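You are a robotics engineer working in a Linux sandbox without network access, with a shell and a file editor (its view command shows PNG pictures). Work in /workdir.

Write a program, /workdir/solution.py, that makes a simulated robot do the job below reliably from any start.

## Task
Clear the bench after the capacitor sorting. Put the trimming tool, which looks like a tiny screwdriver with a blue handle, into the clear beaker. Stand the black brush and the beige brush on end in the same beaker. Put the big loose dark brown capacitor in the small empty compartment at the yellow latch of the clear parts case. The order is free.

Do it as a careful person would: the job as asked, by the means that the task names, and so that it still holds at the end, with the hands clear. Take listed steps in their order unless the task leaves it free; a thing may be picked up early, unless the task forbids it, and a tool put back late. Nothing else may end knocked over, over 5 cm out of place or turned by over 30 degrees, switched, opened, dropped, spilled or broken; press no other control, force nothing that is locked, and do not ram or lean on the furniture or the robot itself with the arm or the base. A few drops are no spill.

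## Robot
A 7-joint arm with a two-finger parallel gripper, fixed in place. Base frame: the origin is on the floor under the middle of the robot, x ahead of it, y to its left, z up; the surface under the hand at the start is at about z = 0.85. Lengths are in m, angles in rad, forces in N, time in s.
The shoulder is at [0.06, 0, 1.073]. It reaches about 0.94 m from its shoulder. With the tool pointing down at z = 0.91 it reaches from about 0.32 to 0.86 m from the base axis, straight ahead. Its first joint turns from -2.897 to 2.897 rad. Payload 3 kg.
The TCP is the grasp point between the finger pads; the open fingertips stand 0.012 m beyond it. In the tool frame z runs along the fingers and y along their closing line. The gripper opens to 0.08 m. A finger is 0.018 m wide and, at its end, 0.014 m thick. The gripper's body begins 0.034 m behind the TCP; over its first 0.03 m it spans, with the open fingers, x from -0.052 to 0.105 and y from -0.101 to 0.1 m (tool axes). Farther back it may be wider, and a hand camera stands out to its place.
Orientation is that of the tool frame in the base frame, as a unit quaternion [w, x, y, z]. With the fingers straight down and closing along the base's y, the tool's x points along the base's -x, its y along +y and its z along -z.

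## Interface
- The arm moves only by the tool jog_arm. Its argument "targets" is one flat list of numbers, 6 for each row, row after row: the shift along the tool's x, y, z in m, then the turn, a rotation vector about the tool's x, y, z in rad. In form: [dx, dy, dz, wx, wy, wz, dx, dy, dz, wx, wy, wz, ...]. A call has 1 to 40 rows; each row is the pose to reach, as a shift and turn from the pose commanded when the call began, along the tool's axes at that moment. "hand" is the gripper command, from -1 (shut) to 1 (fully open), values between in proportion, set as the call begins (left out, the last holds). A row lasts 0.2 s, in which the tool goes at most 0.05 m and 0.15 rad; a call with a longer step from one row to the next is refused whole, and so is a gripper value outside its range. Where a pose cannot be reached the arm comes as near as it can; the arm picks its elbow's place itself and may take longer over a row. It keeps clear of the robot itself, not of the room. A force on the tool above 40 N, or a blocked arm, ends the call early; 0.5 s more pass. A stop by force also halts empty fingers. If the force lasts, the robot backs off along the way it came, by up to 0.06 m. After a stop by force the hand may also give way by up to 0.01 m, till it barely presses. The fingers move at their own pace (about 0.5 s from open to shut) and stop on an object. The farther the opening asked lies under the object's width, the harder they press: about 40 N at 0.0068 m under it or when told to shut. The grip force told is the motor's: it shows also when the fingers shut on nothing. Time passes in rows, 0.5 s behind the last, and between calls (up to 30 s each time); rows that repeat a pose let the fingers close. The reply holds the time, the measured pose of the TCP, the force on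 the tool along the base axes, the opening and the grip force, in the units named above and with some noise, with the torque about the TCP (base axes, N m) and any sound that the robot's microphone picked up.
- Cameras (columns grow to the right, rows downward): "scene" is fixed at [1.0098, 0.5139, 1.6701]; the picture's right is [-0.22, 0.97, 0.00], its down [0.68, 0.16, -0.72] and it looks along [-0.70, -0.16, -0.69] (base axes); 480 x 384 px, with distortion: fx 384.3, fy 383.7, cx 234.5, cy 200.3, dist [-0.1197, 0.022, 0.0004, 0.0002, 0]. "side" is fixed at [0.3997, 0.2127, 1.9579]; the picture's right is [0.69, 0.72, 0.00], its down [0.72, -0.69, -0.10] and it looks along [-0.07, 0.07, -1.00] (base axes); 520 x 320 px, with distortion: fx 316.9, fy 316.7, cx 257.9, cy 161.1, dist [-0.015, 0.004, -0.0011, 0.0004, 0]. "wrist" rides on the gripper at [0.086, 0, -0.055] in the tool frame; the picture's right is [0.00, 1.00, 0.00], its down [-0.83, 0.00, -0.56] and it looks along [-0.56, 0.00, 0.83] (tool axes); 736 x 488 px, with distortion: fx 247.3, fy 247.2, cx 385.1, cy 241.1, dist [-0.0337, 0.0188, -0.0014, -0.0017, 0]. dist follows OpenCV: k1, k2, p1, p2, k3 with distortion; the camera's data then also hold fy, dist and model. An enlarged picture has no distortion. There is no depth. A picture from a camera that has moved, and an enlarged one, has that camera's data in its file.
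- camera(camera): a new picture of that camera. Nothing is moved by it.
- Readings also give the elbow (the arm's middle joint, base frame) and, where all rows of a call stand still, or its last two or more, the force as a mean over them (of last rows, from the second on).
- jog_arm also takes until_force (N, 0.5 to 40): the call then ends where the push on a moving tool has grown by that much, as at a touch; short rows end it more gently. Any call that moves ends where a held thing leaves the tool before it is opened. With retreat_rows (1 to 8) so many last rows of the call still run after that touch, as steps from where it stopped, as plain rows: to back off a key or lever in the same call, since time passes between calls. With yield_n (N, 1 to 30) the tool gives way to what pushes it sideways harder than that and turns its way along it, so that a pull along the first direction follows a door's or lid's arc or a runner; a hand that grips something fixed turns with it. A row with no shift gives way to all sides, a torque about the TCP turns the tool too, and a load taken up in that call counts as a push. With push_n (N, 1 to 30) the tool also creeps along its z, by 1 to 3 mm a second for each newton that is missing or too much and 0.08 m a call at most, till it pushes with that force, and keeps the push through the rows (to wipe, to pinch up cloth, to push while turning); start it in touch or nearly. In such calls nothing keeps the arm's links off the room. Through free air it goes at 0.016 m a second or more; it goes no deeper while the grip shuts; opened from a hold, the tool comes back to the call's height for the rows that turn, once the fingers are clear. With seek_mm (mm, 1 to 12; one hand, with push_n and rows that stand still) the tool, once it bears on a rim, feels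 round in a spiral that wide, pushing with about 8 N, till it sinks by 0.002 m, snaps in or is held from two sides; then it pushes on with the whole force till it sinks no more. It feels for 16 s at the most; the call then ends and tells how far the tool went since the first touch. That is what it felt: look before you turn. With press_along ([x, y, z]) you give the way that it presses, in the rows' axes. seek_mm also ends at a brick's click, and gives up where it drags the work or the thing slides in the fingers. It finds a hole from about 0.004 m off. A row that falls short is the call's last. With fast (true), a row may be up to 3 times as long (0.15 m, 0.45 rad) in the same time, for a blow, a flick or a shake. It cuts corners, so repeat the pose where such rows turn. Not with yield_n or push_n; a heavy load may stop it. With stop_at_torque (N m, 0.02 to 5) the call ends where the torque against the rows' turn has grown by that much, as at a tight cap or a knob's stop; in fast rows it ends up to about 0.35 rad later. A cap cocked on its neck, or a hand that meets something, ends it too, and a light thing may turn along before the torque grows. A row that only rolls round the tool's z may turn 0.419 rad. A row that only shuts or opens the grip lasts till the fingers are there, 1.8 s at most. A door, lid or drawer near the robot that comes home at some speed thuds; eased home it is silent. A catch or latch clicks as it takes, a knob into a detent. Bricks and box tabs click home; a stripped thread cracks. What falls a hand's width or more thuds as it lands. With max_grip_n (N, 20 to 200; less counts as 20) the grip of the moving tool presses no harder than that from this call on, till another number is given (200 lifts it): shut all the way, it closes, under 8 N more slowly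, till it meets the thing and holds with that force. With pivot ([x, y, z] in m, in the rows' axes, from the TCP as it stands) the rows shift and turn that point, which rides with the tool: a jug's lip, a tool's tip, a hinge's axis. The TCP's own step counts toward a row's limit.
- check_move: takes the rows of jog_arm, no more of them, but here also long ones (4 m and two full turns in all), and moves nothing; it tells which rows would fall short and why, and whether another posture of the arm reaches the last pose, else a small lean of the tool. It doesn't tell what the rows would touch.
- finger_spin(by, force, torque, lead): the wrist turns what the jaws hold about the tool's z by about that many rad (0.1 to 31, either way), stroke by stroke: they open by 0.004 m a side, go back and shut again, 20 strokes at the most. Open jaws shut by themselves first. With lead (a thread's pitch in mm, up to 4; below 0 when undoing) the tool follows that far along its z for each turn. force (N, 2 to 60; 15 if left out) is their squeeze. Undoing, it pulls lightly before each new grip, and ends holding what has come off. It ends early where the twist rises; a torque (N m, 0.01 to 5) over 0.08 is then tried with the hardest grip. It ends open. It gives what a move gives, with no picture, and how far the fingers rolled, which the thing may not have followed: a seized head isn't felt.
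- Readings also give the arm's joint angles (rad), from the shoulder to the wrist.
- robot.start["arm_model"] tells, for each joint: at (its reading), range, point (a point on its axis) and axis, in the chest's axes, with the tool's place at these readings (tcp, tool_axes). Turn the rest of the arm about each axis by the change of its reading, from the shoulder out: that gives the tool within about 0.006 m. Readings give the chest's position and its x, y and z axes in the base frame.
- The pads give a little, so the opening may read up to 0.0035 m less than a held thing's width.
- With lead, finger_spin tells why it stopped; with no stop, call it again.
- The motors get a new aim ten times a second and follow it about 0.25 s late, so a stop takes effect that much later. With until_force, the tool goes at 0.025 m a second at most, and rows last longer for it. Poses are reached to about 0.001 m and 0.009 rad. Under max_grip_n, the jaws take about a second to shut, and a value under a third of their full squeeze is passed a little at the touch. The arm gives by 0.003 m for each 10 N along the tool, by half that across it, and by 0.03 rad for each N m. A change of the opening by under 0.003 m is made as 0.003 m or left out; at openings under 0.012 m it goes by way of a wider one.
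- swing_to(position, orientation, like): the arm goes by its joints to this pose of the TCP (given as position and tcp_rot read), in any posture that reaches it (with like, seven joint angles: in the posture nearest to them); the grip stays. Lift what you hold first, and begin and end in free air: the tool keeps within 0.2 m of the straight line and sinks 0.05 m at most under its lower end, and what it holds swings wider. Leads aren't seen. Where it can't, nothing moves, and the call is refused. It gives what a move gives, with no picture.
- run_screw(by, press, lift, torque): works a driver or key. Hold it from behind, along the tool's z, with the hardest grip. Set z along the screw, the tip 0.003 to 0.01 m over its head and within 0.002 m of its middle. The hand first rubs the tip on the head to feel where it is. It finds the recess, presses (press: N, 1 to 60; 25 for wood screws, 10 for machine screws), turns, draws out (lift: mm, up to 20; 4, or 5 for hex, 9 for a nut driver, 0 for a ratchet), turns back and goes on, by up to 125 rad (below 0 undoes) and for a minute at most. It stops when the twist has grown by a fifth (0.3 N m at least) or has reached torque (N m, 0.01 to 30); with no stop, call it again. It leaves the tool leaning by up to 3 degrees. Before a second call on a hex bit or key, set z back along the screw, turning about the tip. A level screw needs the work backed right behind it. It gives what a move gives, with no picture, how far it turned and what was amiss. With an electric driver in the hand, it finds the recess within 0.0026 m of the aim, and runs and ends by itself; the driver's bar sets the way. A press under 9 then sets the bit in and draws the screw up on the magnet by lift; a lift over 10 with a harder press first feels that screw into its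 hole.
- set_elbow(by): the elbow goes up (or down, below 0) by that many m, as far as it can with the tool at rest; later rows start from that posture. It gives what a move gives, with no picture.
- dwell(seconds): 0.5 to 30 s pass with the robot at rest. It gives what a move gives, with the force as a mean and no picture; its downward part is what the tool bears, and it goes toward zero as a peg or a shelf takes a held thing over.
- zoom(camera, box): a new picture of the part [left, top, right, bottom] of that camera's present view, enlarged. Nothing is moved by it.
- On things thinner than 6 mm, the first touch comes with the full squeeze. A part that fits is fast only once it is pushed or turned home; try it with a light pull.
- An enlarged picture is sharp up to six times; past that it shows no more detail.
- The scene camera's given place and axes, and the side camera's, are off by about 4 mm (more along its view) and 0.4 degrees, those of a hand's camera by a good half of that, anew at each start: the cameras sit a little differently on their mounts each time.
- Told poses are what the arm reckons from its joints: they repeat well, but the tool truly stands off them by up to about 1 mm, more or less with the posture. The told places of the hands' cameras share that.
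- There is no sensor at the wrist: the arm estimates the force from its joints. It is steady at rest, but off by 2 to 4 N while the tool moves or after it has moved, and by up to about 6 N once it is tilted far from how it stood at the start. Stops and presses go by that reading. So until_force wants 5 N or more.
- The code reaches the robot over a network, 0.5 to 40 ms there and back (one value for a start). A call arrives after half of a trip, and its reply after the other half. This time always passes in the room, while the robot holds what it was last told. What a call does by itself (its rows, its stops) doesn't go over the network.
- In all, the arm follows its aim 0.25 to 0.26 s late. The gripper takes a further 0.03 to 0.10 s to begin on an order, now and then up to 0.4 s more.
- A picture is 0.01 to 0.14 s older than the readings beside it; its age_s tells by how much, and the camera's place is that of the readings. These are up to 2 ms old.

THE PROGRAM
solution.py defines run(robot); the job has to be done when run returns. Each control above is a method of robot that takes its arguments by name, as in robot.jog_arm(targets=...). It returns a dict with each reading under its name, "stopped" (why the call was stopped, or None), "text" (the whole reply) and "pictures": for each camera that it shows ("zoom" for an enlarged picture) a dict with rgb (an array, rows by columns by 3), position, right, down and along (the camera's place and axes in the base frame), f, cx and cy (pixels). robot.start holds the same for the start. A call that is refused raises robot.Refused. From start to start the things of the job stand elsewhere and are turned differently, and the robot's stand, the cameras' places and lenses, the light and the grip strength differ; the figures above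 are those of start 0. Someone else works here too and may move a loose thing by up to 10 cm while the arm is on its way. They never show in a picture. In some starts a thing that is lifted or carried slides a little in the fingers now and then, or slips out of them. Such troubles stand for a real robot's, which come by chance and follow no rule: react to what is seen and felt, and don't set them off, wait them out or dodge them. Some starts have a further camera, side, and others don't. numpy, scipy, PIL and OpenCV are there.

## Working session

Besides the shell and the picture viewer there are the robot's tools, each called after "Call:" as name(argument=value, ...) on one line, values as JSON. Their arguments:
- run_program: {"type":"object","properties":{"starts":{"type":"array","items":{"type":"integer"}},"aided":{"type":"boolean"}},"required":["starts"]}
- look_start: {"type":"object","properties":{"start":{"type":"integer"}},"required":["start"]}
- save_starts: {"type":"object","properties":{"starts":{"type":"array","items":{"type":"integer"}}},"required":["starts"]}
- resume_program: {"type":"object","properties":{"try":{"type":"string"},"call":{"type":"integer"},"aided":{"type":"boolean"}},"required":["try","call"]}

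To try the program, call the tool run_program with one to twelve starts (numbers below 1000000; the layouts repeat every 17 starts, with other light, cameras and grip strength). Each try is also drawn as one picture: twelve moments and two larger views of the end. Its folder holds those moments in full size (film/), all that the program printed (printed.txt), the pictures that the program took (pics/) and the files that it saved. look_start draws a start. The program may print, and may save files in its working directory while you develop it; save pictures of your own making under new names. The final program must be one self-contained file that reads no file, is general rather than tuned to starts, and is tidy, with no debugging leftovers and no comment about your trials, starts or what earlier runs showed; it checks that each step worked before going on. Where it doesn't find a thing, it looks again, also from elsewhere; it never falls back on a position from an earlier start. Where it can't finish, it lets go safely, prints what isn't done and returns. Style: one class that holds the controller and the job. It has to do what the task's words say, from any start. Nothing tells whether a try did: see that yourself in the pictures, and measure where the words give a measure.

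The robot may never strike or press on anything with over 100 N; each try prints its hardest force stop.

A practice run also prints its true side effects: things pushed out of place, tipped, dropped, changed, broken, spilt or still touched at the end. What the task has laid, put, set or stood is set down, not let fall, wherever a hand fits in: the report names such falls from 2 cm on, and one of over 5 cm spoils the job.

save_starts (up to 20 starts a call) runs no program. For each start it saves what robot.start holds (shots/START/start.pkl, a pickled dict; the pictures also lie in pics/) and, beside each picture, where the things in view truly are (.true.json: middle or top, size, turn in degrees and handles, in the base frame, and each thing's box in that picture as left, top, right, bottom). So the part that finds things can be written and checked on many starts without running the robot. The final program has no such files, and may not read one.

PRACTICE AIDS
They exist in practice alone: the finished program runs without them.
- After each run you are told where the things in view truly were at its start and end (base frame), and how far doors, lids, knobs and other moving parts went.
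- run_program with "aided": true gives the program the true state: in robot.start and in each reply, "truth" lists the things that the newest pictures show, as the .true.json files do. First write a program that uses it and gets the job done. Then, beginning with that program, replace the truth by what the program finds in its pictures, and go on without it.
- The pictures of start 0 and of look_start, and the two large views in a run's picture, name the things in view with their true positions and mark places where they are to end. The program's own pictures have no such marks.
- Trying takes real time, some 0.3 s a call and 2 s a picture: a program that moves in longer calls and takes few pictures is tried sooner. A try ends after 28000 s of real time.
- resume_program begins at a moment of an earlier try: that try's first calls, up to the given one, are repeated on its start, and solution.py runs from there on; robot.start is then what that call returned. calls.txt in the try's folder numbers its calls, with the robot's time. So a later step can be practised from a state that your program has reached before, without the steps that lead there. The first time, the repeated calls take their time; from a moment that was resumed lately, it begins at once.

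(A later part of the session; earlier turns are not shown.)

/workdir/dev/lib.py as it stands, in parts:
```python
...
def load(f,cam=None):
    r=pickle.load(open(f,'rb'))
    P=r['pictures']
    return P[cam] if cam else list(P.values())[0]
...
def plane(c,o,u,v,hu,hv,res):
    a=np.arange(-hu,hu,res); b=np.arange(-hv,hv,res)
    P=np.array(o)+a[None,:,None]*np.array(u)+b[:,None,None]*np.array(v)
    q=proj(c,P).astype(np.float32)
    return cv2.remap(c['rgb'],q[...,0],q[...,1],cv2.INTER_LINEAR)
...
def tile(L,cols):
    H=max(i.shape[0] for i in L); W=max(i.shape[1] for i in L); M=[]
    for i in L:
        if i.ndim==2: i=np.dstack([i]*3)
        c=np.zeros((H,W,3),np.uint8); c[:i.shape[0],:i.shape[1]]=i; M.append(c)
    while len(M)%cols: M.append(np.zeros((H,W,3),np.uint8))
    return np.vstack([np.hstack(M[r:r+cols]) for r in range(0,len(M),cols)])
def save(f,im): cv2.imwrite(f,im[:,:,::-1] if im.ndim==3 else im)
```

```bash
cd /workdir; cat dev/p1.py; cat dev/lib.py; cat /tmp/c.py; cat dev/collect.py
```

```text
import cv2
import numpy as np
from scipy.spatial.transform import Rotation

BENCH = 0.85
UP = np.array([0.0, 0.0, 1.0])
RIM_Z, RIM_R = BENCH + 0.094, 0.0345
LATCH_Z = BENCH + 0.0613
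PAD = [0.0085, 0.0095, -0.006]
SHAPES = {
 "tool": dict(colour="blue", body=(-0.023, 0.023), radius=0.0065, rest=0.0045),
 "black": dict(colour="black", body=(-0.0525, 0.0525), radius=0.005, rest=0.005),
 "beige": dict(colour="tan", body=(-0.0525, 0.0525), radius=0.005, rest=0.005),
 "cap": dict(colour="solid", body=(-0.0165, 0.0165), radius=0.009, rest=0.009),
}

class P:
    def __init__(self, now):
        self.now = now; self.mount = np.zeros(3); self.shoulder = np.array([0.06, 0, 1.073]); self.rng = np.random.default_rng(0)

    def pose(self):
        w, x, y, z = self.now["tcp_rot"]
        return np.array(self.now["position"]), Rotation.from_quat([x, y, z, w]).as_matrix()

    @staticmethod
    def ramp(value, zero, one):
        return np.clip((value - zero) / (one - zero), 0, 1).astype(np.float32)

    @staticmethod
    def disc(size):
        return cv2.getStructuringElement(cv2.MORPH_ELLIPSE, (int(size) | 1,) * 2)

    @staticmethod
    def hand_parts(width):
        g = width / 2
        finger = [((-0.009, 0.009, g, g + 0.0145, 0.012), (-0.009, 0.009, g, g + 0.0145, -0.005)),
                  ((-0.0095, 0.0095, g + 0.005, g + 0.0145, -0.005), (-0.0105, 0.0105, g + 0.011, g + 0.0255, -0.022)),
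                  ((-0.0105, 0.0105, g + 0.011, g + 0.0255, -0.022), (-0.0105, 0.0105, g + 0.011, g + 0.0255, -0.034))]
        mirrored = [[(a, b, -c, -d, z) for a, b, c, d, z in part] for part in finger]
        body = [((-0.019, 0.019, -0.101, 0.101, -0.034), (-0.028, 0.028, -0.104, 0.104, -0.125))]
        return np.array([[[(x, y, z) for x in (a, b) for y in (c, d)] for a, b, c, d, z in part] for part in finger + mirrored + body]).reshape(-1, 8, 3)

    def digest(self, picture):
        K = np.array([[picture["f"], 0, picture["cx"]], [0, picture.get("fy", picture["f"]), picture["cy"]], [0, 0, 1]])
        rgb = cv2.undistort(picture["rgb"], K, np.array(picture.get("dist", np.zeros(5))))
        p, R = self.pose()
        view = dict(eye=picture["position"] + R @ self.mount, lens=K @ np.array([picture["right"], picture["down"], picture["along"]]), tcp=p, axes=R, rgb=rgb)
        seen = np.zeros(rgb.shape[:2], np.uint8); seen[3:-3, 3:-3] = 1
        for part in self.hand_parts(self.now["width"])[:6]:
            cv2.fillConvexPoly(seen, cv2.convexHull(self.pixels(view, p + part @ R.T).astype(np.int32)), 0)
        seen[int(self.pixels(view, p + R @ [0.019, 0, -0.034])[1]):] = 0
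        seen = cv2.erode(seen, self.disc(15), borderValue=1)
        smooth = cv2.GaussianBlur(rgb.astype(np.float32), (0, 0), 0.7) + 4
        grey = smooth.mean(2)
        bright = (seen > 0) & (grey > 0.75 * np.percentile(grey[seen > 0], 93))
        white = np.median(smooth[bright], 0)
        scale = picture["f"] / max(view["eye"][2] - BENCH, 0.12)
        soft = cv2.GaussianBlur(grey, (0, 0), 1.5)
        back = cv2.morphologyEx(soft, cv2.MORPH_CLOSE, np.ones((int(0.05 * scale) | 1,) * 2, np.uint8))
        shade = grey / back
        warm = np.log(smooth[..., 0] / smooth[..., 2] * white[2] / white[0])
        near = cv2.morphologyEx(grey, cv2.MORPH_CLOSE, self.disc(4 + 0.004 * scale))
        ramp = self.ramp
        dark = ramp(shade, 0.65, 0.45)
        solid = np.maximum(ramp(shade, 0.68, 0.5), ramp(np.abs(warm), 0.12, 0.28))
        view.update(seen=seen.astype(np.float32), grey=grey, shade=shade, warm=warm, solid=solid,
                    blue=ramp(-warm, 0.35, 0.7) * ramp(shade, 0.65, 0.5),
                    black=dark * ramp(np.abs(warm), 0.4, 0.22),
                    brown=dark * ramp(warm, 0.1, 0.3),
                    tan=ramp(warm, 0.12, 0.32) * ramp(warm, 1.3, 1.0) * ramp(shade, 0.3, 0.45),
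                    yellow=ramp(warm, 0.5, 1.1) * ramp(smooth[..., 1] / smooth[..., 0], 0.4, 0.55) * ramp(smooth[..., 0] / white[0], 0.4, 0.6),
                    line=ramp(grey / near, 0.95, 0.72),
                    bare=(1 - solid) * ramp(grey / white.mean(), 0.5, 0.6))
        return view

    @staticmethod
    def pixels(view, points):
        q = (points - view["eye"]).astype(np.float32) @ view["lens"].T.astype(np.float32)
        return q[..., :2] / np.maximum(q[..., 2:], 1e-3)

    def sample(self, view, layer, points):
        at = self.pixels(view, points)
        return cv2.remap(view[layer], at.reshape(len(at), -1, 2), None, cv2.INTER_LINEAR).reshape(at.shape[:-1])

    @staticmethod
    def grid(centre, half, step, z):
        ticks = np.arange(-half, half + step / 2, step)
        return np.stack(np.broadcast_arrays(centre[0] + ticks[:, None], centre[1] + ticks, z), -1)

    def patch(self, view, layer, centre, along, across, s, t):
        """Mean of a layer over the points s along and t across each of many poses"""
        s, t = (v.reshape(-1, 1) for v in np.meshgrid(s, t))
        points = centre[:, None] + s * along[:, None] + t * across[:, None]
        seen = self.sample(view, "seen", points)
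        return (self.sample(view, layer, points) * seen).sum(1) / np.maximum(seen.sum(1), 0.3 * len(s))

    def likeness(self, view, name, centre, along, step=0.003):
        shape = SHAPES[name]
        (a, b), r = shape["body"], shape["radius"]
        across = np.cross(along, centre - view["eye"])
        across /= np.linalg.norm(across, axis=1, keepdims=True) + 1e-9
        def mean(layer, s, t):
            return self.patch(view, layer, centre, along, across, s, t)
        s = np.linspace(a + 0.001, b - 0.001, int((b - a) / step) + 2)
        inner = np.linspace(0.001 - r, r - 0.001, 4)
        colour = shape["colour"]
        flanks = mean(colour, s, [-r - 0.004, -r - 0.0015, r + 0.0015, r + 0.004])
        beyond = np.array([0.001, 0.003, 0.006])
        tips = np.array([0.001, 0.003])
        score = 0.75 * (mean(colour, s, inner) - flanks)
        if name in ("black", "beige"):
            score += 0.25 * (mean(colour, a + tips, inner) - mean(colour, a - beyond, inner))
            score += 0.25 * (mean("brown", b + np.linspace(0.012, 0.026, 5), inner[1:3]) - mean("brown", b + 0.027 + beyond, inner[1:3]) - 1)
        else:
            score += 0.25 * (mean(colour, np.r_[a + tips, b - tips], inner) - mean(colour, np.r_[a - beyond, b + beyond], inner))
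        if name == "cap":
            score += 0.4 * (self.ramp(mean("brown", s, np.linspace(0.002 - r, r - 0.002, 7)), 0, 0.2) - 1)
        return score

    def climb(self, score, start, spread, rounds=7):
        best, spread = np.array(start, float), np.array(spread, float)
        for _ in range(rounds):
            trials = best + self.rng.normal(size=(250, len(best))) * spread
            trials[0] = best
            best = trials[np.argsort(-score(trials))[:8]].mean(0)
            spread = spread * 0.62
        return best, float(score(best[None])[0])

    @staticmethod
    def heading(angle):
        return np.stack([np.cos(angle), np.sin(angle), 0 * angle], -1)

    def find_lying(self, view, name, around, half, allowed=None):
        z = BENCH + SHAPES[name]["rest"]
        def score(x, step=0.003):
            return self.likeness(view, name, np.c_[x[:, :2], np.full(len(x), z)], self.heading(x[:, 2]), step)
        cells = self.grid(around, half, 0.004, z)
        filled = self.sample(view, SHAPES[name]["colour"], cells) * self.sample(view, "seen", cells)
        cells = cells[(filled > 0.5) & (cv2.blur(filled, (13, 13)) < 0.5) & (np.linalg.norm(cells - self.shoulder, axis=2) < 0.88)]
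        if not len(cells):
            return []
        angles = np.arange(0, 2 * np.pi, 0.13)
        scores = np.array([score(np.c_[cells[:, :2], np.full(len(cells), a)], 0.015) for a in angles])
        top = scores.max(0)
        found = []
        while len(found) < 3 and top.max() > 0.15:
            k = top.argmax()
            x, fit = self.climb(score, [*cells[k, :2], angles[scores[:, k].argmax()]], [0.003, 0.003, 0.08])
            found.append(dict(centre=np.r_[x[:2], z], along=self.heading(x[2]), fit=fit))
            top[np.linalg.norm(cells - cells[k], axis=1) < 0.04] = 0
        return sorted(found, key=lambda f: -f["fit"])

    def shaft(self, view, f):
        out = []
        for sign in (1, -1):
            d = f["along"] * sign
            pts = f["centre"] + np.linspace(0.028, 0.056, 30)[:, None, None] * d + np.arange(-0.006, 0.0061, 0.0005)[:, None] * np.cross(UP, d)
            profile = np.median(self.sample(view, "shade", pts), 0)
            ridge = profile[5:-5] - (profile[:-10] + profile[10:]) / 2
            out.append(np.abs(ridge[3:-3]).max())
        return out

    def rim_likeness(self, view, centre, radius=RIM_R):
        ring = self.heading(np.arange(0, 2 * np.pi, np.pi / 24))
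        on, inside, outside = (self.sample(view, "line", centre[:, None] + ring * (radius + d)) for d in (0, -0.004, 0.005))
        return ((on - (inside + outside) / 2) * self.sample(view, "seen", centre[:, None] + ring * radius)).mean(1)

    def find_rim(self, view, around, half):
        cells = self.grid(around, half, 0.0015, RIM_Z)
        radius = np.linalg.norm(self.grid([0, 0], 0.042, 0.0015, 0.0), axis=2)
        on, off = (np.exp(-((np.abs(radius - RIM_R) - d) / 0.001) ** 2) for d in (0, 0.0045))
        response = cv2.filter2D(self.sample(view, "line", cells) * self.sample(view, "seen", cells), -1, on / on.sum() - off / off.sum())
        start = cells.reshape(-1, 3)[response.argmax(), :2]
        x, fit = self.climb(lambda x: self.rim_likeness(view, np.c_[x, np.full(len(x), RIM_Z)]), start, [0.001, 0.001])
        return dict(centre=np.r_[x, RIM_Z], fit=fit)

    def find_latch(self, view, around, half):
        def score(x):
            centre, inward = np.c_[x[:, :2], np.full(len(x), LATCH_Z)], self.heading(x[:, 2])
            def mean(s, t):
                return self.patch(view, "yellow", centre, inward, np.cross(UP, inward), s, t)
            span, depth, lip = np.linspace(-0.029, 0.029, 12), np.linspace(-0.012, -0.002, 4), np.array([0.0005, 0.0015, 0.003])
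            sides = np.r_[-0.0318 - lip, 0.0318 + lip], np.r_[-0.0318 + lip, 0.0318 - lip]
            return (mean(-lip, span) - mean(lip, span) + mean(depth, sides[1]) - mean(depth, sides[0]) + mean(depth - 0.004, span) - mean([-0.04, 0.01], span)) / 3
        cells = self.grid(around, half, 0.002, LATCH_Z)
        mask = (self.sample(view, "yellow", cells) * self.sample(view, "seen", cells) > 0.5).astype(np.uint8)
        count, labels, stats, _ = cv2.connectedComponentsWithStats(mask)
        found = [dict(fit=0.0)]
        for k in range(1, count):
            if 150 < stats[k, cv2.CC_STAT_AREA] < 900:
                points = cells[labels == k][:, :2]
                middle = points.mean(0)
                inward = np.linalg.eigh(np.cov(points.T))[1][:, 0]
                inward = inward * np.sign(inward @ (middle - self.shoulder[:2]))
                x, fit = self.climb(score, [*(middle + 0.011 * inward), np.arctan2(inward[1], inward[0])], [0.003, 0.003, 0.1])
                found.append(dict(centre=np.r_[x[:2], LATCH_Z], along=self.heading(x[2]), fit=fit))
        return max(found, key=lambda f: f["fit"])

    def calibrate(self, views, width):
        x, y, z = PAD
        t = np.linspace(0.15, 0.85, 10)[:, None]
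        edge = np.vstack([[x, y, z] + t * [0, 0, 0.016], [x, y, z] + t * [-2 * x, 0, 0]]) + [0, width / 2, 0]
        def score(shift):
            total = 0
            for view in views:
                for d in (0.0003, 0.0006, 0.001):
                    for sign in (1, -1):
                        p = edge + [0, sign * d, 0]
                        p = np.vstack([p, p * [1, -1, 1]])[None] - shift[:, None]
                        total = total + sign * np.log(self.sample(view, "grey", view["tcp"] + p @ view["axes"].T)).mean(1)
            return total / len(views) / 3
        return self.climb(score, [0, 0, 0], [0.003] * 3, 10)
import pickle, numpy as np, cv2
from scipy.spatial.transform import Rotation as Rot
def load(f,cam=None):
    r=pickle.load(open(f,'rb'))
    P=r['pictures']
    return P[cam] if cam else list(P.values())[0]
def pose(r):
    w,x,y,z=r['tcp_rot']
    return np.array(r['position']), Rot.from_quat([x,y,z,w]).as_matrix()
def proj(c,P):
    v=np.asarray(P,float)-c['position']; a=v@c['along']
    x=(v@c['right'])/a; y=(v@c['down'])/a
    if 'dist' in c:
        k1,k2,p1,p2,k3=c['dist']; r2=x*x+y*y; g=1+r2*(k1+r2*(k2+r2*k3))
        x,y=x*g+2*p1*x*y+p2*(r2+2*x*x), y*g+p1*(r2+2*y*y)+2*p2*x*y
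    return np.stack([c['cx']+c['f']*x,c['cy']+c.get('fy',c['f'])*y],-1)
def plane(c,o,u,v,hu,hv,res):
    a=np.arange(-hu,hu,res); b=np.arange(-hv,hv,res)
    P=np.array(o)+a[None,:,None]*np.array(u)+b[:,None,None]*np.array(v)
    q=proj(c,P).astype(np.float32)
    return cv2.remap(c['rgb'],q[...,0],q[...,1],cv2.INTER_LINEAR)
def grid(im,hu,hv,res,step=0.01):
    im=im.copy(); o=im.copy()
    for t in np.arange(-0.2,0.2001,step):
        col=(255,0,0) if abs(t)<1e-6 else (0,255,0)
        cv2.line(o,(int(round((t+hu)/res)),0),(int(round((t+hu)/res)),9999),col,1)
        cv2.line(o,(0,int(round((t+hv)/res))),(9999,int(round((t+hv)/res))),col,1)
    return cv2.addWeighted(im,0.75,o,0.25,0)
def tile(L,cols):
    H=max(i.shape[0] for i in L); W=max(i.shape[1] for i in L); M=[]
    for i in L:
        if i.ndim==2: i=np.dstack([i]*3)
        c=np.zeros((H,W,3),np.uint8); c[:i.shape[0],:i.shape[1]]=i; M.append(c)
    while len(M)%cols: M.append(np.zeros((H,W,3),np.uint8))
    return np.vstack([np.hstack(M[r:r+cols]) for r in range(0,len(M),cols)])
def save(f,im): cv2.imwrite(f,im[:,:,::-1] if im.ndim==3 else im)
import sys,time; sys.path.insert(0,'/workdir/dev')
from lib import *
import p1
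np.set_printoptions(precision=1,suppress=True,linewidth=200)
N={'tool':'trimming tool','black':'board brush','beige':'flux brush','cap':'4700 microfarad radial capacitor'}
OFF={'tool':-0.018,'black':-0.0135,'beige':-0.0135,'cap':-0.0035}
for s in range(17,26):
    A=pickle.load(open(f'/workdir/runs/005_start{s}/data.pkl','rb')); D=A['data']
    T={t['name']:t for t in A['start']['truth']}
    P=p1.P(D[0]['now'])
    def V(d): P.now=d['now']; return P.digest(d['pic'])
    S=[d for d in D if d['tag']=='survey']
    m,f=P.calibrate([V(d) for d in S],0.08); m1,f1=P.calibrate([V(S[0])],0.08)
    print(s,'mount',m*1000,round(f,2),m1*1000,round(f1,2))
    P.mount=m
    SV=[V(d) for d in S]
    t0=time.time()
    for k,n in N.items():
        t=T[n]; a=np.radians(t['yaw']); c=np.array(t['centre'])+OFF[k]*np.array([np.cos(a),np.sin(a),0])
        F=[f for v in SV for f in P.find_lying(v,k,v['eye'],0.5)]
        good=[round(f['fit'],2) for f in F if np.linalg.norm((f['centre']-c)[:2])<0.015]; bad=max([0]+[round(f['fit'],2) for f in F if np.linalg.norm((f['centre']-c)[:2])>=0.015])
        d=[d for d in D if d['tag']==n][0]; v=V(d); F=P.find_lying(v,k,c,0.12); f=F[0]
        da=np.degrees(np.arctan2(f['along'][1],f['along'][0])-a); da=(da+180)%360-180
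        print('   ',k,good,bad,'close',[round(f['fit'],2) for f in F],((f['centre']-c)@v['axes']*1000)[:2],round(da,1),np.array(P.shaft(v,dict(f,along=np.array([np.cos(a),np.sin(a),0]))))*100 if k=='tool' else '')
    t=T['lab beaker']; a=np.radians(t['yaw']); c=np.array(t['centre'])-0.002*np.array([np.cos(a),np.sin(a),0])
    F=[P.find_rim(v,v['eye'],0.45) for v in SV]
    print('    rim',[(round(f['fit'],2),int(np.linalg.norm((f['centre']-c)[:2])*1000)) for f in F],[(round(f['fit'],2),((f['centre']-c)*1000)[:2]) for f in [P.find_rim(V(d),c,0.15) for d in D if d['tag']=='lab beaker']])
    t=T['empty latch compartment']; a=np.radians(t['yaw']+90); n=np.array([np.cos(a),np.sin(a),0]); c=np.array(t['top'])-0.035*n
    def e(f): return (round(f['fit'],2),np.array([(f['centre']-c)@n*1000,(f['centre']-c)@np.cross([0,0,1],n)*1000,np.degrees(np.cross(n,f['along'])[2])])) if 'centre' in f else None
    print('    latch',[e(P.find_latch(v,v['eye'],0.6)) for v in SV],'close',[e(P.find_latch(V(d),c,0.15)) for d in D if d['tag'].startswith('empty')],round(time.time()-t0))
import itertools, pickle
import cv2
import numpy as np
from scipy.spatial.transform import Rotation

BENCH = 0.85
UP = np.array([0.0, 0.0, 1.0])
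CAMERA = np.array([0.086, 0.0, -0.055])
CELL = 0.002
ORIGIN = np.array([-0.5, -0.8])
GRID = (800, 950)
RIM_Z, RIM_R = BENCH + 0.095, 0.0345

class Job:
    def __init__(self, robot):
        self.robot = robot
        self.now = robot.start
        self.model = {k: np.array(v) for k, v in robot.start["arm_model"].items()}
        self.chest = np.array(robot.start["chest position"])
        self.shoulder = self.chest + self.model["point"][0]
        p, R = self.pose()
        az = self.azimuth(p)
        yaw = np.arctan2(R[1, 0], R[0, 0])
        want = az + np.pi - self.now["joint angles"][6]
        self.yaw = want + (yaw - want + np.pi) % (2 * np.pi) - np.pi
        self.tilt = 0.0

    def pose(self):
        w, x, y, z = self.now["tcp_rot"]
        return np.array(self.now["position"]), Rotation.from_quat([x, y, z, w]).as_matrix()

    def azimuth(self, p):
        p = np.asarray(p)
        return np.arctan2(p[..., 1] - self.shoulder[1], p[..., 0] - self.shoulder[0])

    @staticmethod
    def frame(yaw, tilt):
        yaw, tilt = np.broadcast_arrays(yaw, tilt)
        c, s, ct, st = np.cos(yaw), np.sin(yaw), np.cos(tilt), np.sin(tilt)
        x = np.stack([c * ct, s * ct, st], -1)
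        z = np.stack([c * st, s * st, -ct], -1)
        return np.stack([x, np.cross(z, x), z], -1)

    def forward(self, q):
        m = self.model
        R, t = np.tile(np.eye(3), (len(q), 1, 1)), np.tile(self.chest, (len(q), 1))
        points, axes = [], []
        for i in range(7):
            points.append(R @ m["point"][i] + t)
            axes.append(R @ m["axis"][i])
            R = R @ Rotation.from_rotvec(np.outer(q[:, i] - m["at"][i], m["axis"][i])).as_matrix()
            t = points[-1] - R @ m["point"][i]
        return R @ m["tcp"] + t, R @ m["tool_axes"].T, np.stack(points, 1), np.stack(axes, 1)

    def inverse(self, p, yaw, tilt):
        low, high = self.model["range"].T
        az = self.azimuth(p)
        q = np.tile([0, 0.1, 0, 2.0, 0, 1.05, 0.0], (len(p), 1))
        q[:, 0], q[:, 6] = az, az + np.pi - yaw
        for share in np.minimum(np.arange(36) / 18, 1):
            tcp, R, points, axes = self.forward(q)
            turn = Rotation.from_matrix(self.frame(yaw, tilt * share) @ R.transpose(0, 2, 1)).as_rotvec()
            error = np.hstack([p - tcp, 0.3 * turn])
            J = np.concatenate([np.cross(axes, tcp[:, None] - points), 0.3 * axes], 2)
            drift = 0.5 * (np.maximum(low + 0.45 - q, 0) - np.maximum(q - high + 0.45, 0))
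            drift[:, 2] -= 0.1 * q[:, 2]
            rest = error - np.einsum("nij,ni->nj", J, drift)
            gain = np.linalg.solve(J.transpose(0, 2, 1) @ J + 3e-4 * np.eye(6), rest[..., None])
            q = q + np.clip(drift + (J @ gain)[..., 0], -0.3, 0.3)
        room = np.minimum(q - low, high - q).min(1)
        room[np.linalg.norm(error, axis=1) > 0.002] = -1
        return q, room, points, axes

    def rows(self, path):
        p, R = self.pose()
        path = np.asarray(path)
        turns = Rotation.from_matrix(R.T @ self.frame(path[:, 3], path[:, 4])).as_rotvec()
        return np.hstack([(path[:, :3] - p) @ R, turns]).ravel().tolist()

    def here(self):
        return np.r_[self.now["position"], self.yaw, self.tilt]

    def move(self, *stops, step=0.035, turn=0.12, **options):
        path, last = [], self.here()
        for stop in stops:
            change = np.asarray(stop) - last
            n = int(max(np.linalg.norm(change[:3]) / step, np.linalg.norm(change[3:]) / turn)) + 1
            path += [last + change * (i + 1) / n for i in range(n)]
            last = last + change
        for i in range(0, len(path), 24):
            part = path[i:i + 24]
            self.now = self.robot.jog_arm(targets=self.rows(part), **options)
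            self.yaw, self.tilt = part[-1][3:]
            if self.now["stopped"]:
                print(self.now['stopped'][:150])
                return False
        return True

    def grip(self, width, **o):
        self.now = self.robot.jog_arm(targets=[0.0] * 18, hand=float(np.clip(width / 0.04 - 1, -1, 1)), **o)
        print('  grip', width, self.now['width'], self.now['grasp_force'], self.now['stopped'], self.now['force'], self.now['position'])

    def snap(self, tag, box=None):
        r = self.robot.camera(camera='wrist')
        self.data.append(dict(tag=tag, pic=r['pictures']['wrist'], now={k: v for k, v in self.now.items() if k not in ('pictures', 'truth')}, truth=r['truth']))

    def eye(self, c, height, yaw, tilt, ahead):
        R = self.frame(yaw, tilt)
        cam = np.r_[c[:2], BENCH + height] + ahead * np.array([np.cos(yaw), np.sin(yaw), 0])
        return np.r_[cam - R @ CAMERA, yaw, tilt]

    def run(self):
        self.data = []
        rng = np.random.default_rng(int(self.now['position'][0] * 1e4) % 1000 + 7)
        T = {t['name']: t for t in self.now['truth']}
        az0 = self.azimuth(self.now['position'])
        fan = [a for a in az0 + np.radians([-120, -80, -40, 0, 40, 80]) if -0.7 < a < 1.95]
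        if az0 > 0.7: fan = fan[::-1]
        for a in fan:
            self.move(self.eye(self.shoulder + 0.45 * np.array([np.cos(a), np.sin(a), 0]), 0.42, a + np.pi, 0.25, 0), step=0.045, turn=0.14)
            self.snap('survey')
        names = ['trimming tool', '4700 microfarad radial capacitor', 'board brush', 'empty latch compartment', 'lab beaker', 'flux brush']
        for name in sorted(names, key=lambda n: self.azimuth(T[n].get('centre', T[n].get('top'))) * (1 if az0 > 0.7 else -1)):
            t = T[name]; c = np.array(t.get('centre', t.get('top'))); az = self.azimuth(c)
            if 'empty' in name:
                self.move(self.eye(c, 0.24, az + np.pi, 0.0, 0.15), step=0.045, turn=0.14); self.snap(name)
                self.move(self.eye(c, 0.2, az + np.pi - 0.9, -0.3, 0.1), step=0.045, turn=0.14); self.snap(name)
                self.move(self.here() + [0, 0, 0.06, 0, 0])
            elif 'beaker' in name:
                self.move(self.eye(c, 0.28, az + np.pi, 0.25, 0.02), step=0.045, turn=0.14); self.snap(name)
                self.move([*c[:2], 1.05, az + np.pi + rng.choice([-1, 1]) * rng.uniform(0.6, 1.8), -0.66], step=0.045, turn=0.14); self.snap(name)
            else:
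                self.move(self.eye(c, 0.24, az + np.pi + rng.uniform(-1, 1.5), 0.3, 0.02), step=0.045, turn=0.14); self.snap(name)
        pickle.dump(dict(data=self.data, start=self.robot.start), open('data.pkl', 'wb'))

def run(robot):
    Job(robot).run()
```

View /workdir/start0/pics/000_scene.png

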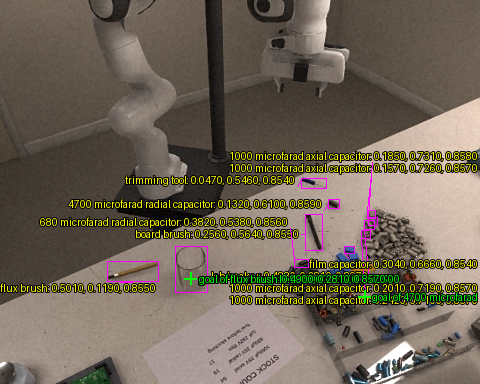

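```bash
cd /workdir; ls runs/004_start0 runs/004_start0/pics runs/004_start0/film runs/005_start17 runs/005_start17/pics; cat start0/pics/000_scene.json; python3 -c "
import json,glob
for f in sorted(glob.glob('shots/0/pics/*true.json'))[:1]:
    for t in json.load(open(f)): print(t)
"
```

```text
runs/004_start0:
calls.txt
film
film.png
pics
printed.txt
solution.py

runs/004_start0/film:
00_0s.png
01_11s.png
02_22s.png
03_32s.png
04_48s.png
05_60s.png
06_66s.png
07_79s.png
08_92s.png
09_103s.png
10_117s.png
11_124s.png

runs/004_start0/pics:
000_scene.json
000_scene.png
000_side.json
000_side.png
000_wrist.json
000_wrist.png
007_wrist.json
007_wrist.png
011_wrist.json
011_wrist.png
012_zoom.json
012_zoom.png
018_wrist.json
018_wrist.png
021_zoom.json
021_zoom.png
024_zoom.json
024_zoom.png
027_wrist.json
027_wrist.png
028_zoom.json
028_zoom.png
034_wrist.json
034_wrist.png
038_wrist.json
038_wrist.png
039_zoom.json
039_zoom.png
044_wrist.json
044_wrist.png
048_zoom.json
048_zoom.png
050_zoom.json
050_zoom.png
054_wrist.json
054_wrist.png
055_zoom.json
055_zoom.png
061_wrist.json
061_wrist.png
065_wrist.json
065_wrist.png
066_zoom.json
066_zoom.png
071_wrist.json
071_wrist.png
075_zoom.json
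075_zoom.png
077_zoom.json
077_zoom.png
081_wrist.json
081_wrist.png
082_zoom.json
082_zoom.png
089_wrist.json
089_wrist.png
092_wrist.json
092_wrist.png
093_zoom.json
093_zoom.png
097_wrist.json
097_wrist.png
099_zoom.json
099_zoom.png
103_wrist.json
103_wrist.png
104_zoom.json
104_zoom.png

runs/005_start17:
calls.txt
data.pkl
film
film.png
pics
printed.txt
solution.py

runs/005_start17/pics:
000_scene.json
000_scene.png
000_side.json
000_side.png
000_wrist.json
000_wrist.png
002_wrist.json
002_wrist.png
005_wrist.json
005_wrist.png
007_wrist.json
007_wrist.png
010_wrist.json
010_wrist.png
012_wrist.json
012_wrist.png
015_wrist.json
015_wrist.png
017_wrist.json
017_wrist.png
019_wrist.json
019_wrist.png
022_wrist.json
022_wrist.png
025_wrist.json
025_wrist.png
028_wrist.json
028_wrist.png
030_wrist.json
030_wrist.png
{"position": [1.0098, 0.5139, 1.6701], "right": [-0.2248, 0.9744, 0.0], "down": [0.6757, 0.1558, -0.7205], "along": [-0.7021, -0.1619, -0.6934], "f": 384.3, "cx": 234.5, "cy": 200.3, "fy": 383.7, "dist": [-0.1197, 0.022, 0.0004, 0.0002, 0], "model": "radial", "age_s": 0.076}time_s
things
```

```bash
cd /workdir; cat dev/tile.py; P=runs/004_start0/pics; python3 dev/tile.py /tmp/a.png 3 0.8 $P/011_wrist.png $P/018_wrist.png $P/027_wrist.png $P/038_wrist.png $P/044_wrist.png $P/054_wrist.png $P/065_wrist.png $P/071_wrist.png $P/081_wrist.png $P/092_wrist.png $P/097_wrist.png $P/103_wrist.png; python3 -c "
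import json,glob
for f in sorted(glob.glob('shots/0/pics/*true.json'))[:1]:
    for t in json.load(open(f))['things']: print(t)
"
```

```text
import sys, cv2, numpy as np
out=sys.argv[1]; cols=int(sys.argv[2]); sc=float(sys.argv[3])
ims=[cv2.imread(f) for f in sys.argv[4:]]
ims=[cv2.resize(i,None,fx=sc,fy=sc,interpolation=cv2.INTER_AREA if sc<1 else cv2.INTER_CUBIC) for i in ims]
H=max(i.shape[0] for i in ims); W=max(i.shape[1] for i in ims)
L=[]
for f,i in zip(sys.argv[4:],ims):
    c=np.zeros((H,W,3),np.uint8); c[:i.shape[0],:i.shape[1]]=i
    cv2.putText(c,f.split('/')[-1][:-4],(4,14),0,0.5,(0,255,255),1); L.append(c)
while len(L)%cols: L.append(np.zeros((H,W,3),np.uint8))
cv2.imwrite(out,np.vstack([np.hstack(L[r:r+cols]) for r in range(0,len(L),cols)]))
{'name': 'trimming tool', 'centre': [0.047, 0.546, 0.854], 'size': [0.082, 0.013, 0.009], 'yaw': 73.0, 'tilt': 0, 'foot_top_z': [0.85, 0.859], 'box': [301, 178, 326, 188]}
{'name': 'lab beaker', 'centre': [0.488, 0.281, 0.897], 'size': [0.075, 0.071, 0.095], 'yaw': -23.0, 'tilt': 0, 'foot_top_z': [0.85, 0.945], 'box': [175, 246, 207, 292]}
{'name': 'board brush', 'centre': [0.256, 0.564, 0.855], 'size': [0.132, 0.014, 0.01], 'yaw': -160.0, 'tilt': 0, 'foot_top_z': [0.85, 0.86], 'box': [305, 214, 322, 250]}
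{'name': 'flux brush', 'centre': [0.501, 0.119, 0.855], 'size': [0.132, 0.01, 0.01], 'yaw': -55.0, 'tilt': 0, 'foot_top_z': [0.85, 0.86], 'box': [107, 261, 158, 281]}
{'name': '4700 microfarad radial capacitor', 'centre': [0.132, 0.61, 0.859], 'size': [0.04, 0.018, 0.018], 'yaw': -118.0, 'tilt': 0, 'foot_top_z': [0.85, 0.868], 'box': [328, 199, 339, 208]}
{'name': 'empty latch compartment', 'top': [0.445, 0.713, 0.852], 'size': [0.059, 0.068], 'yaw': -60.0}
{'name': '1000 microfarad axial capacitor', 'centre': [0.157, 0.726, 0.857], 'size': [0.03, 0.016, 0.015], 'yaw': 18.0, 'tilt': 180, 'foot_top_z': [0.85, 0.865], 'box': [367, 210, 375, 218]}
{'name': '1000 microfarad axial capacitor', 'centre': [0.201, 0.719, 0.857], 'size': [0.027, 0.015, 0.017], 'yaw': 31.0, 'tilt': 120, 'foot_top_z': [0.846, 0.867], 'box': [364, 220, 374, 229]}
{'name': '1000 microfarad axial capacitor', 'centre': [0.242, 0.71, 0.857], 'size': [0.031, 0.017, 0.015], 'yaw': 19.0, 'tilt': 30, 'foot_top_z': [0.846, 0.867], 'box': [361, 230, 370, 238]}
{'name': '680 microfarad radial capacitor', 'centre': [0.382, 0.538, 0.856], 'size': [0.046, 0.012, 0.012], 'yaw': -50.0, 'tilt': 30, 'foot_top_z': [0.848, 0.864], 'box': [294, 259, 308, 267]}
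{'name': '1000 microfarad axial capacitor', 'centre': [0.185, 0.731, 0.858], 'size': [0.027, 0.015, 0.017], 'yaw': 31.0, 'tilt': 180, 'foot_top_z': [0.85, 0.867], 'box': [368, 217, 377, 225]}
{'name': 'film capacitor', 'centre': [0.304, 0.666, 0.854], 'size': [0.026, 0.022, 0.008], 'yaw': -91.0, 'tilt': 0, 'foot_top_z': [0.85, 0.857], 'box': [344, 246, 354, 253]}
```

View /tmp/a.png

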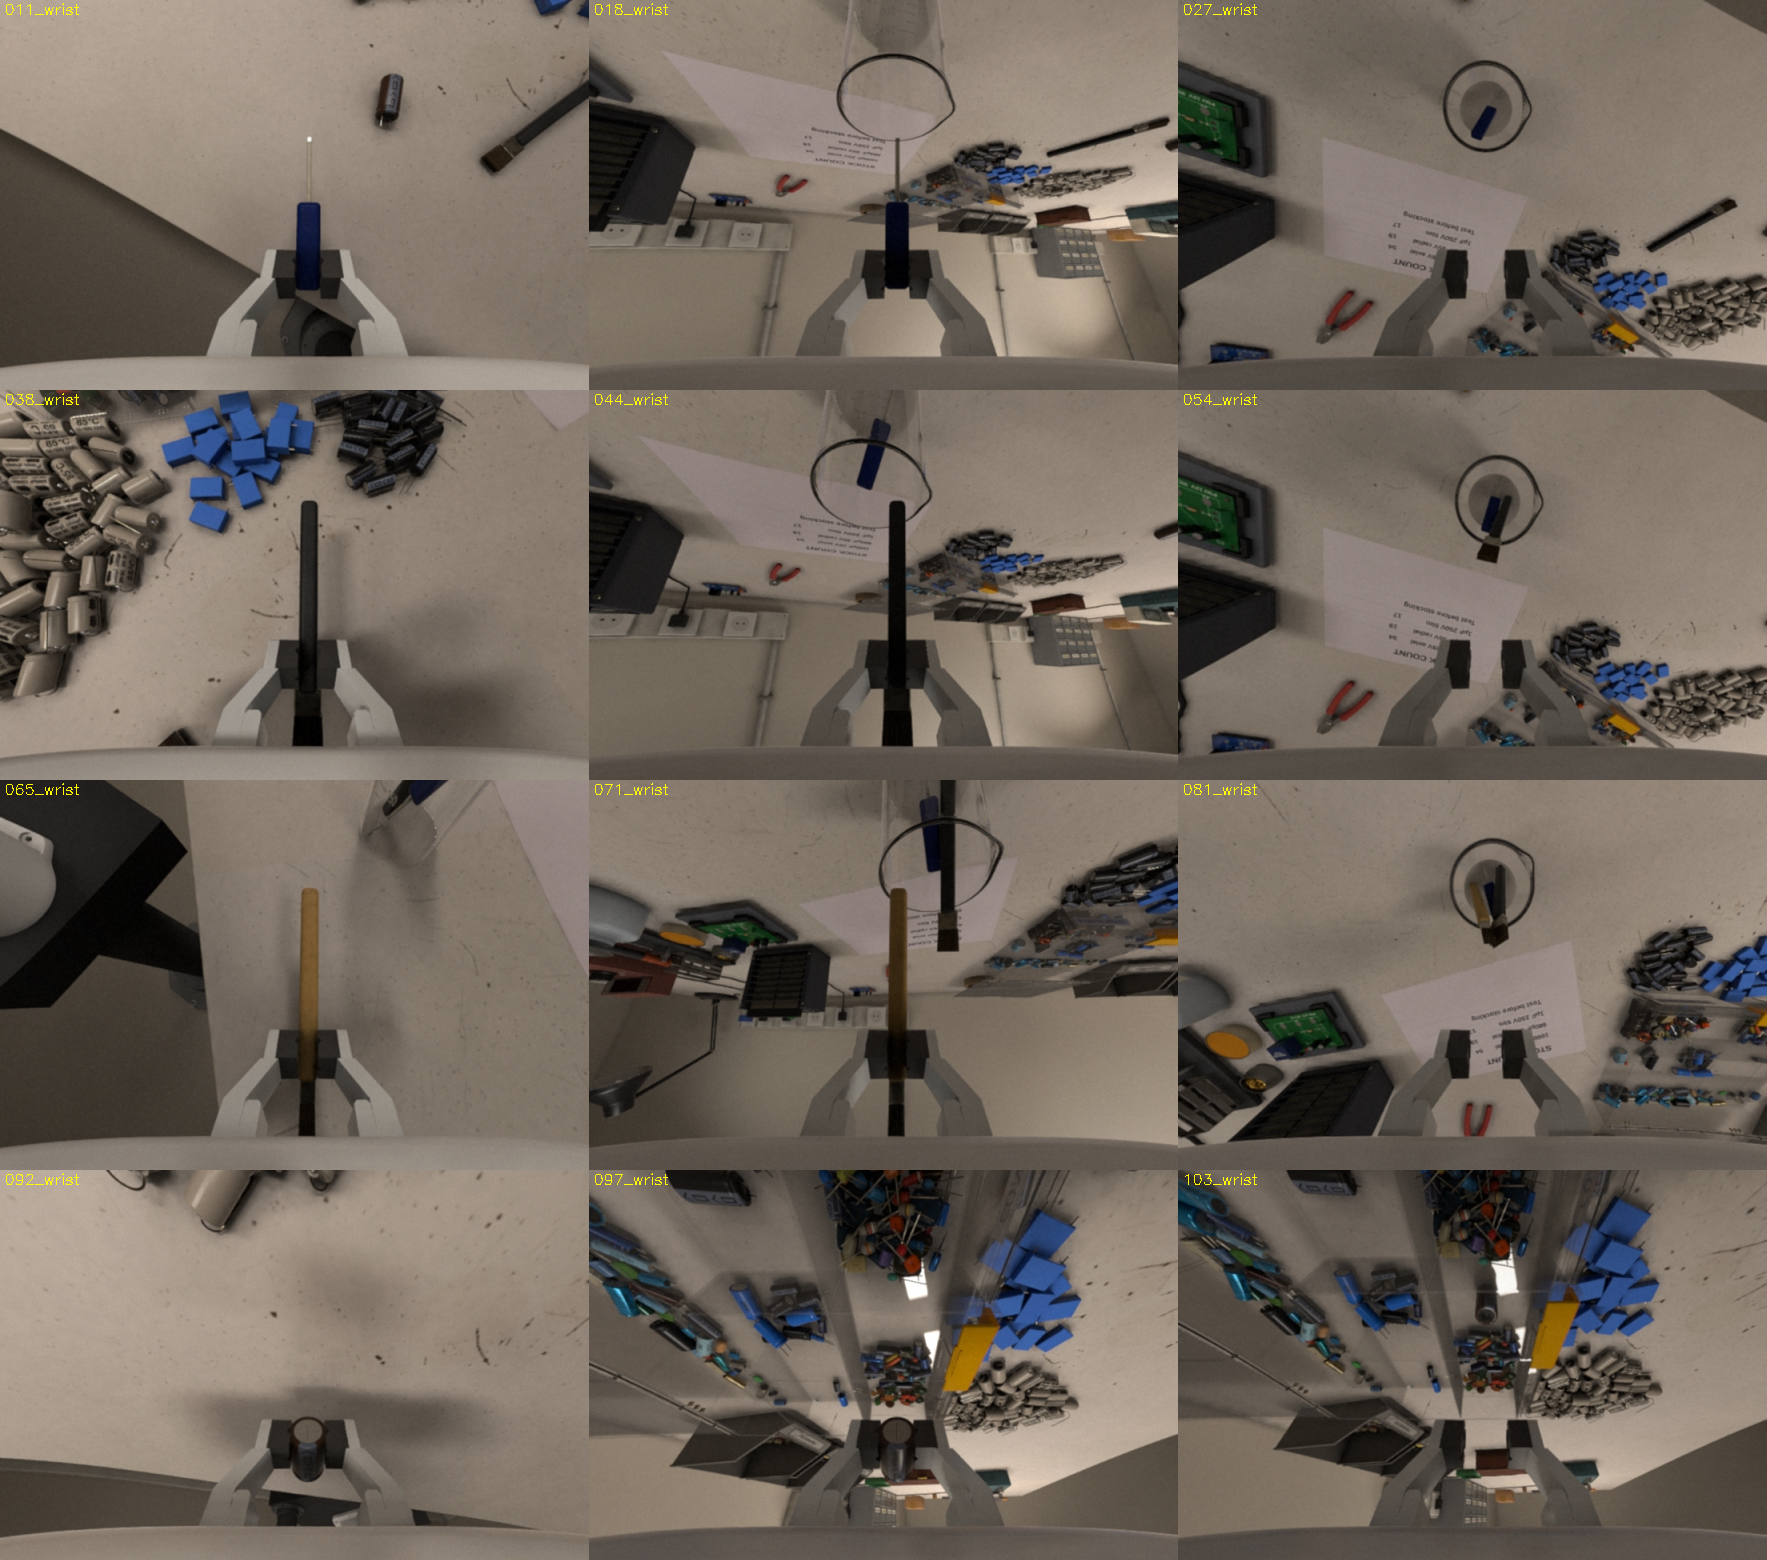

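```bash
cd /workdir; cat > /tmp/d.py <<'E'
import json,glob,numpy as np,sys,pickle
sys.path.insert(0,'dev')
from lib import *
for s in range(17):
    T={}
    for f in glob.glob(f'shots/{s}/pics/*true.json'):
        for t in json.load(open(f))['things']: T[t['name']]=t
    o=f'{s:2d} '
    for n,k in [('empty latch compartment',90),('lab beaker',0),('trimming tool',0),('board brush',180),('flux brush',180),('4700 microfarad radial capacitor',0)]:
        if n not in T: o+='   ---------     |'; continue
        t=T[n]; c=np.array(t.get('centre',t.get('top')))[:2]-[0.06,0]; az=np.degrees(np.arctan2(c[1],c[0]))
        rel=(t['yaw']+k-az+180)%360-180
        o+=f' r{np.hypot(*c):.2f} a{az:4.0f} {rel:4.0f} |'
    print(o)
L=[]
for s in range(17,26):
    A=pickle.load(open(f'runs/005_start{s}/data.pkl','rb')); D=A['data']
    t=[t for t in A['start']['truth'] if t['name'].startswith('4700')][0]; a=np.radians(t['yaw']); u=np.array([np.cos(a),np.sin(a),0]); v=np.cross(u,[0,0,1])
    d=[d for d in D if d['tag'].startswith('4700')][0]
    L.append(plane(d['pic'],t['centre'],u,v,0.035,0.025,0.00025))
    S=sorted([d for d in D if d['tag']=='survey'],key=lambda d:np.linalg.norm(d['pic']['position']-t['centre']))
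    for d in S[:2]: L.append(plane(d['pic'],t['centre'],u,v,0.035,0.025,0.00025))
save('/tmp/a.png',tile(L,6))
E
python3 /tmp/d.py
```

```text
 0  r0.81 a  62  -32 | r0.51 a  33  -56 | r0.55 a  91  -18 | r0.60 a  71  -51 | r0.46 a  15  110 | r0.61 a  83  159 |
 1  r0.81 a  62  -32 | r0.42 a  31 -161 | r0.45 a  79 -101 | r0.50 a  58   -9 | r0.37 a  55   42 | r0.62 a  82   57 |
 2  r0.76 a  63  -33 | r0.39 a  53   56 | r0.54 a  72 -154 | r0.59 a  80  -37 | r0.45 a  37  156 | r0.60 a  86   46 |
 3  r0.78 a  66  -36 | r0.33 a  57   61 | r0.58 a  99   67 | r0.44 a  85  -85 | r0.44 a  54  101 | r0.66 a  89 -153 |
 4  r0.81 a  62  -32 | r0.42 a  32 -147 | r0.53 a  79  -59 | r0.44 a  67  -34 | r0.52 a  35 -102 | r0.55 a  89   13 |
 5  r0.81 a  62  -32 | r0.39 a  44  164 | r0.53 a  80   70 | r0.46 a  68  -36 | r0.52 a  34  170 | r0.63 a  83   -5 |
 6  r0.80 a  58  -28 | r0.39 a  37 -165 | r0.47 a  63  137 | r0.46 a  86   44 | r0.44 a  25 -144 | r0.61 a  79  121 |
 7  r0.73 a  15  -30 | r0.50 a -27  -54 | r0.52 a  39   44 | r0.40 a  41 -176 | r0.45 a  -6   12 | r0.49 a  47   94 |
 8  r0.81 a  62  -32 | r0.54 a  46   84 | r0.50 a  90   41 | r0.45 a  67  120 | r0.41 a  30   55 | r0.59 a  89  152 |
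 9  r0.80 a  17  -32 | r0.40 a  -6   36 | r0.35 a  25 -132 | r0.43 a  18 -106 | r0.54 a -16  104 | r0.53 a  51 -115 |
10  r0.81 a  62  -32 | r0.37 a  30   84 | r0.67 a  87  115 | r0.44 a  64 -154 | r0.59 a  19  -25 | r0.56 a  89 -132 |
11  r0.76 a  63  -33 | r0.42 a  47 -143 | r0.51 a  92   80 | r0.49 a  66   25 | r0.42 a  24 -163 | r0.62 a  85  173 |
12  r0.80 a  58  -28 | r0.47 a  39  116 | r0.52 a  60  129 | r0.49 a  86  -66 | r0.45 a  16  -18 | r0.58 a  79 -129 |
13  r0.76 a  63  -33 | r0.35 a  59   44 | r0.54 a  91  108 | r0.56 a  81  -39 | r0.54 a  19  -24 | r0.63 a  86  -29 |
14  r0.81 a  62  -32 | r0.38 a  41   86 | r0.53 a  81  -80 | r0.50 a  67  -76 | r0.50 a  24  144 | r0.56 a  92    9 |
15  r0.80 a  58  -28 | r0.43 a  13   83 | r0.52 a  64    1 | r0.47 a  82  -46 | r0.53 a  10   40 | r0.65 a  76   21 |
16  r0.76 a  63  -33 | r0.50 a  23   39 | r0.51 a  98   59 | r0.46 a  76  -64 | r0.34 a  63  -84 | r0.59 a  87 -169 |
```

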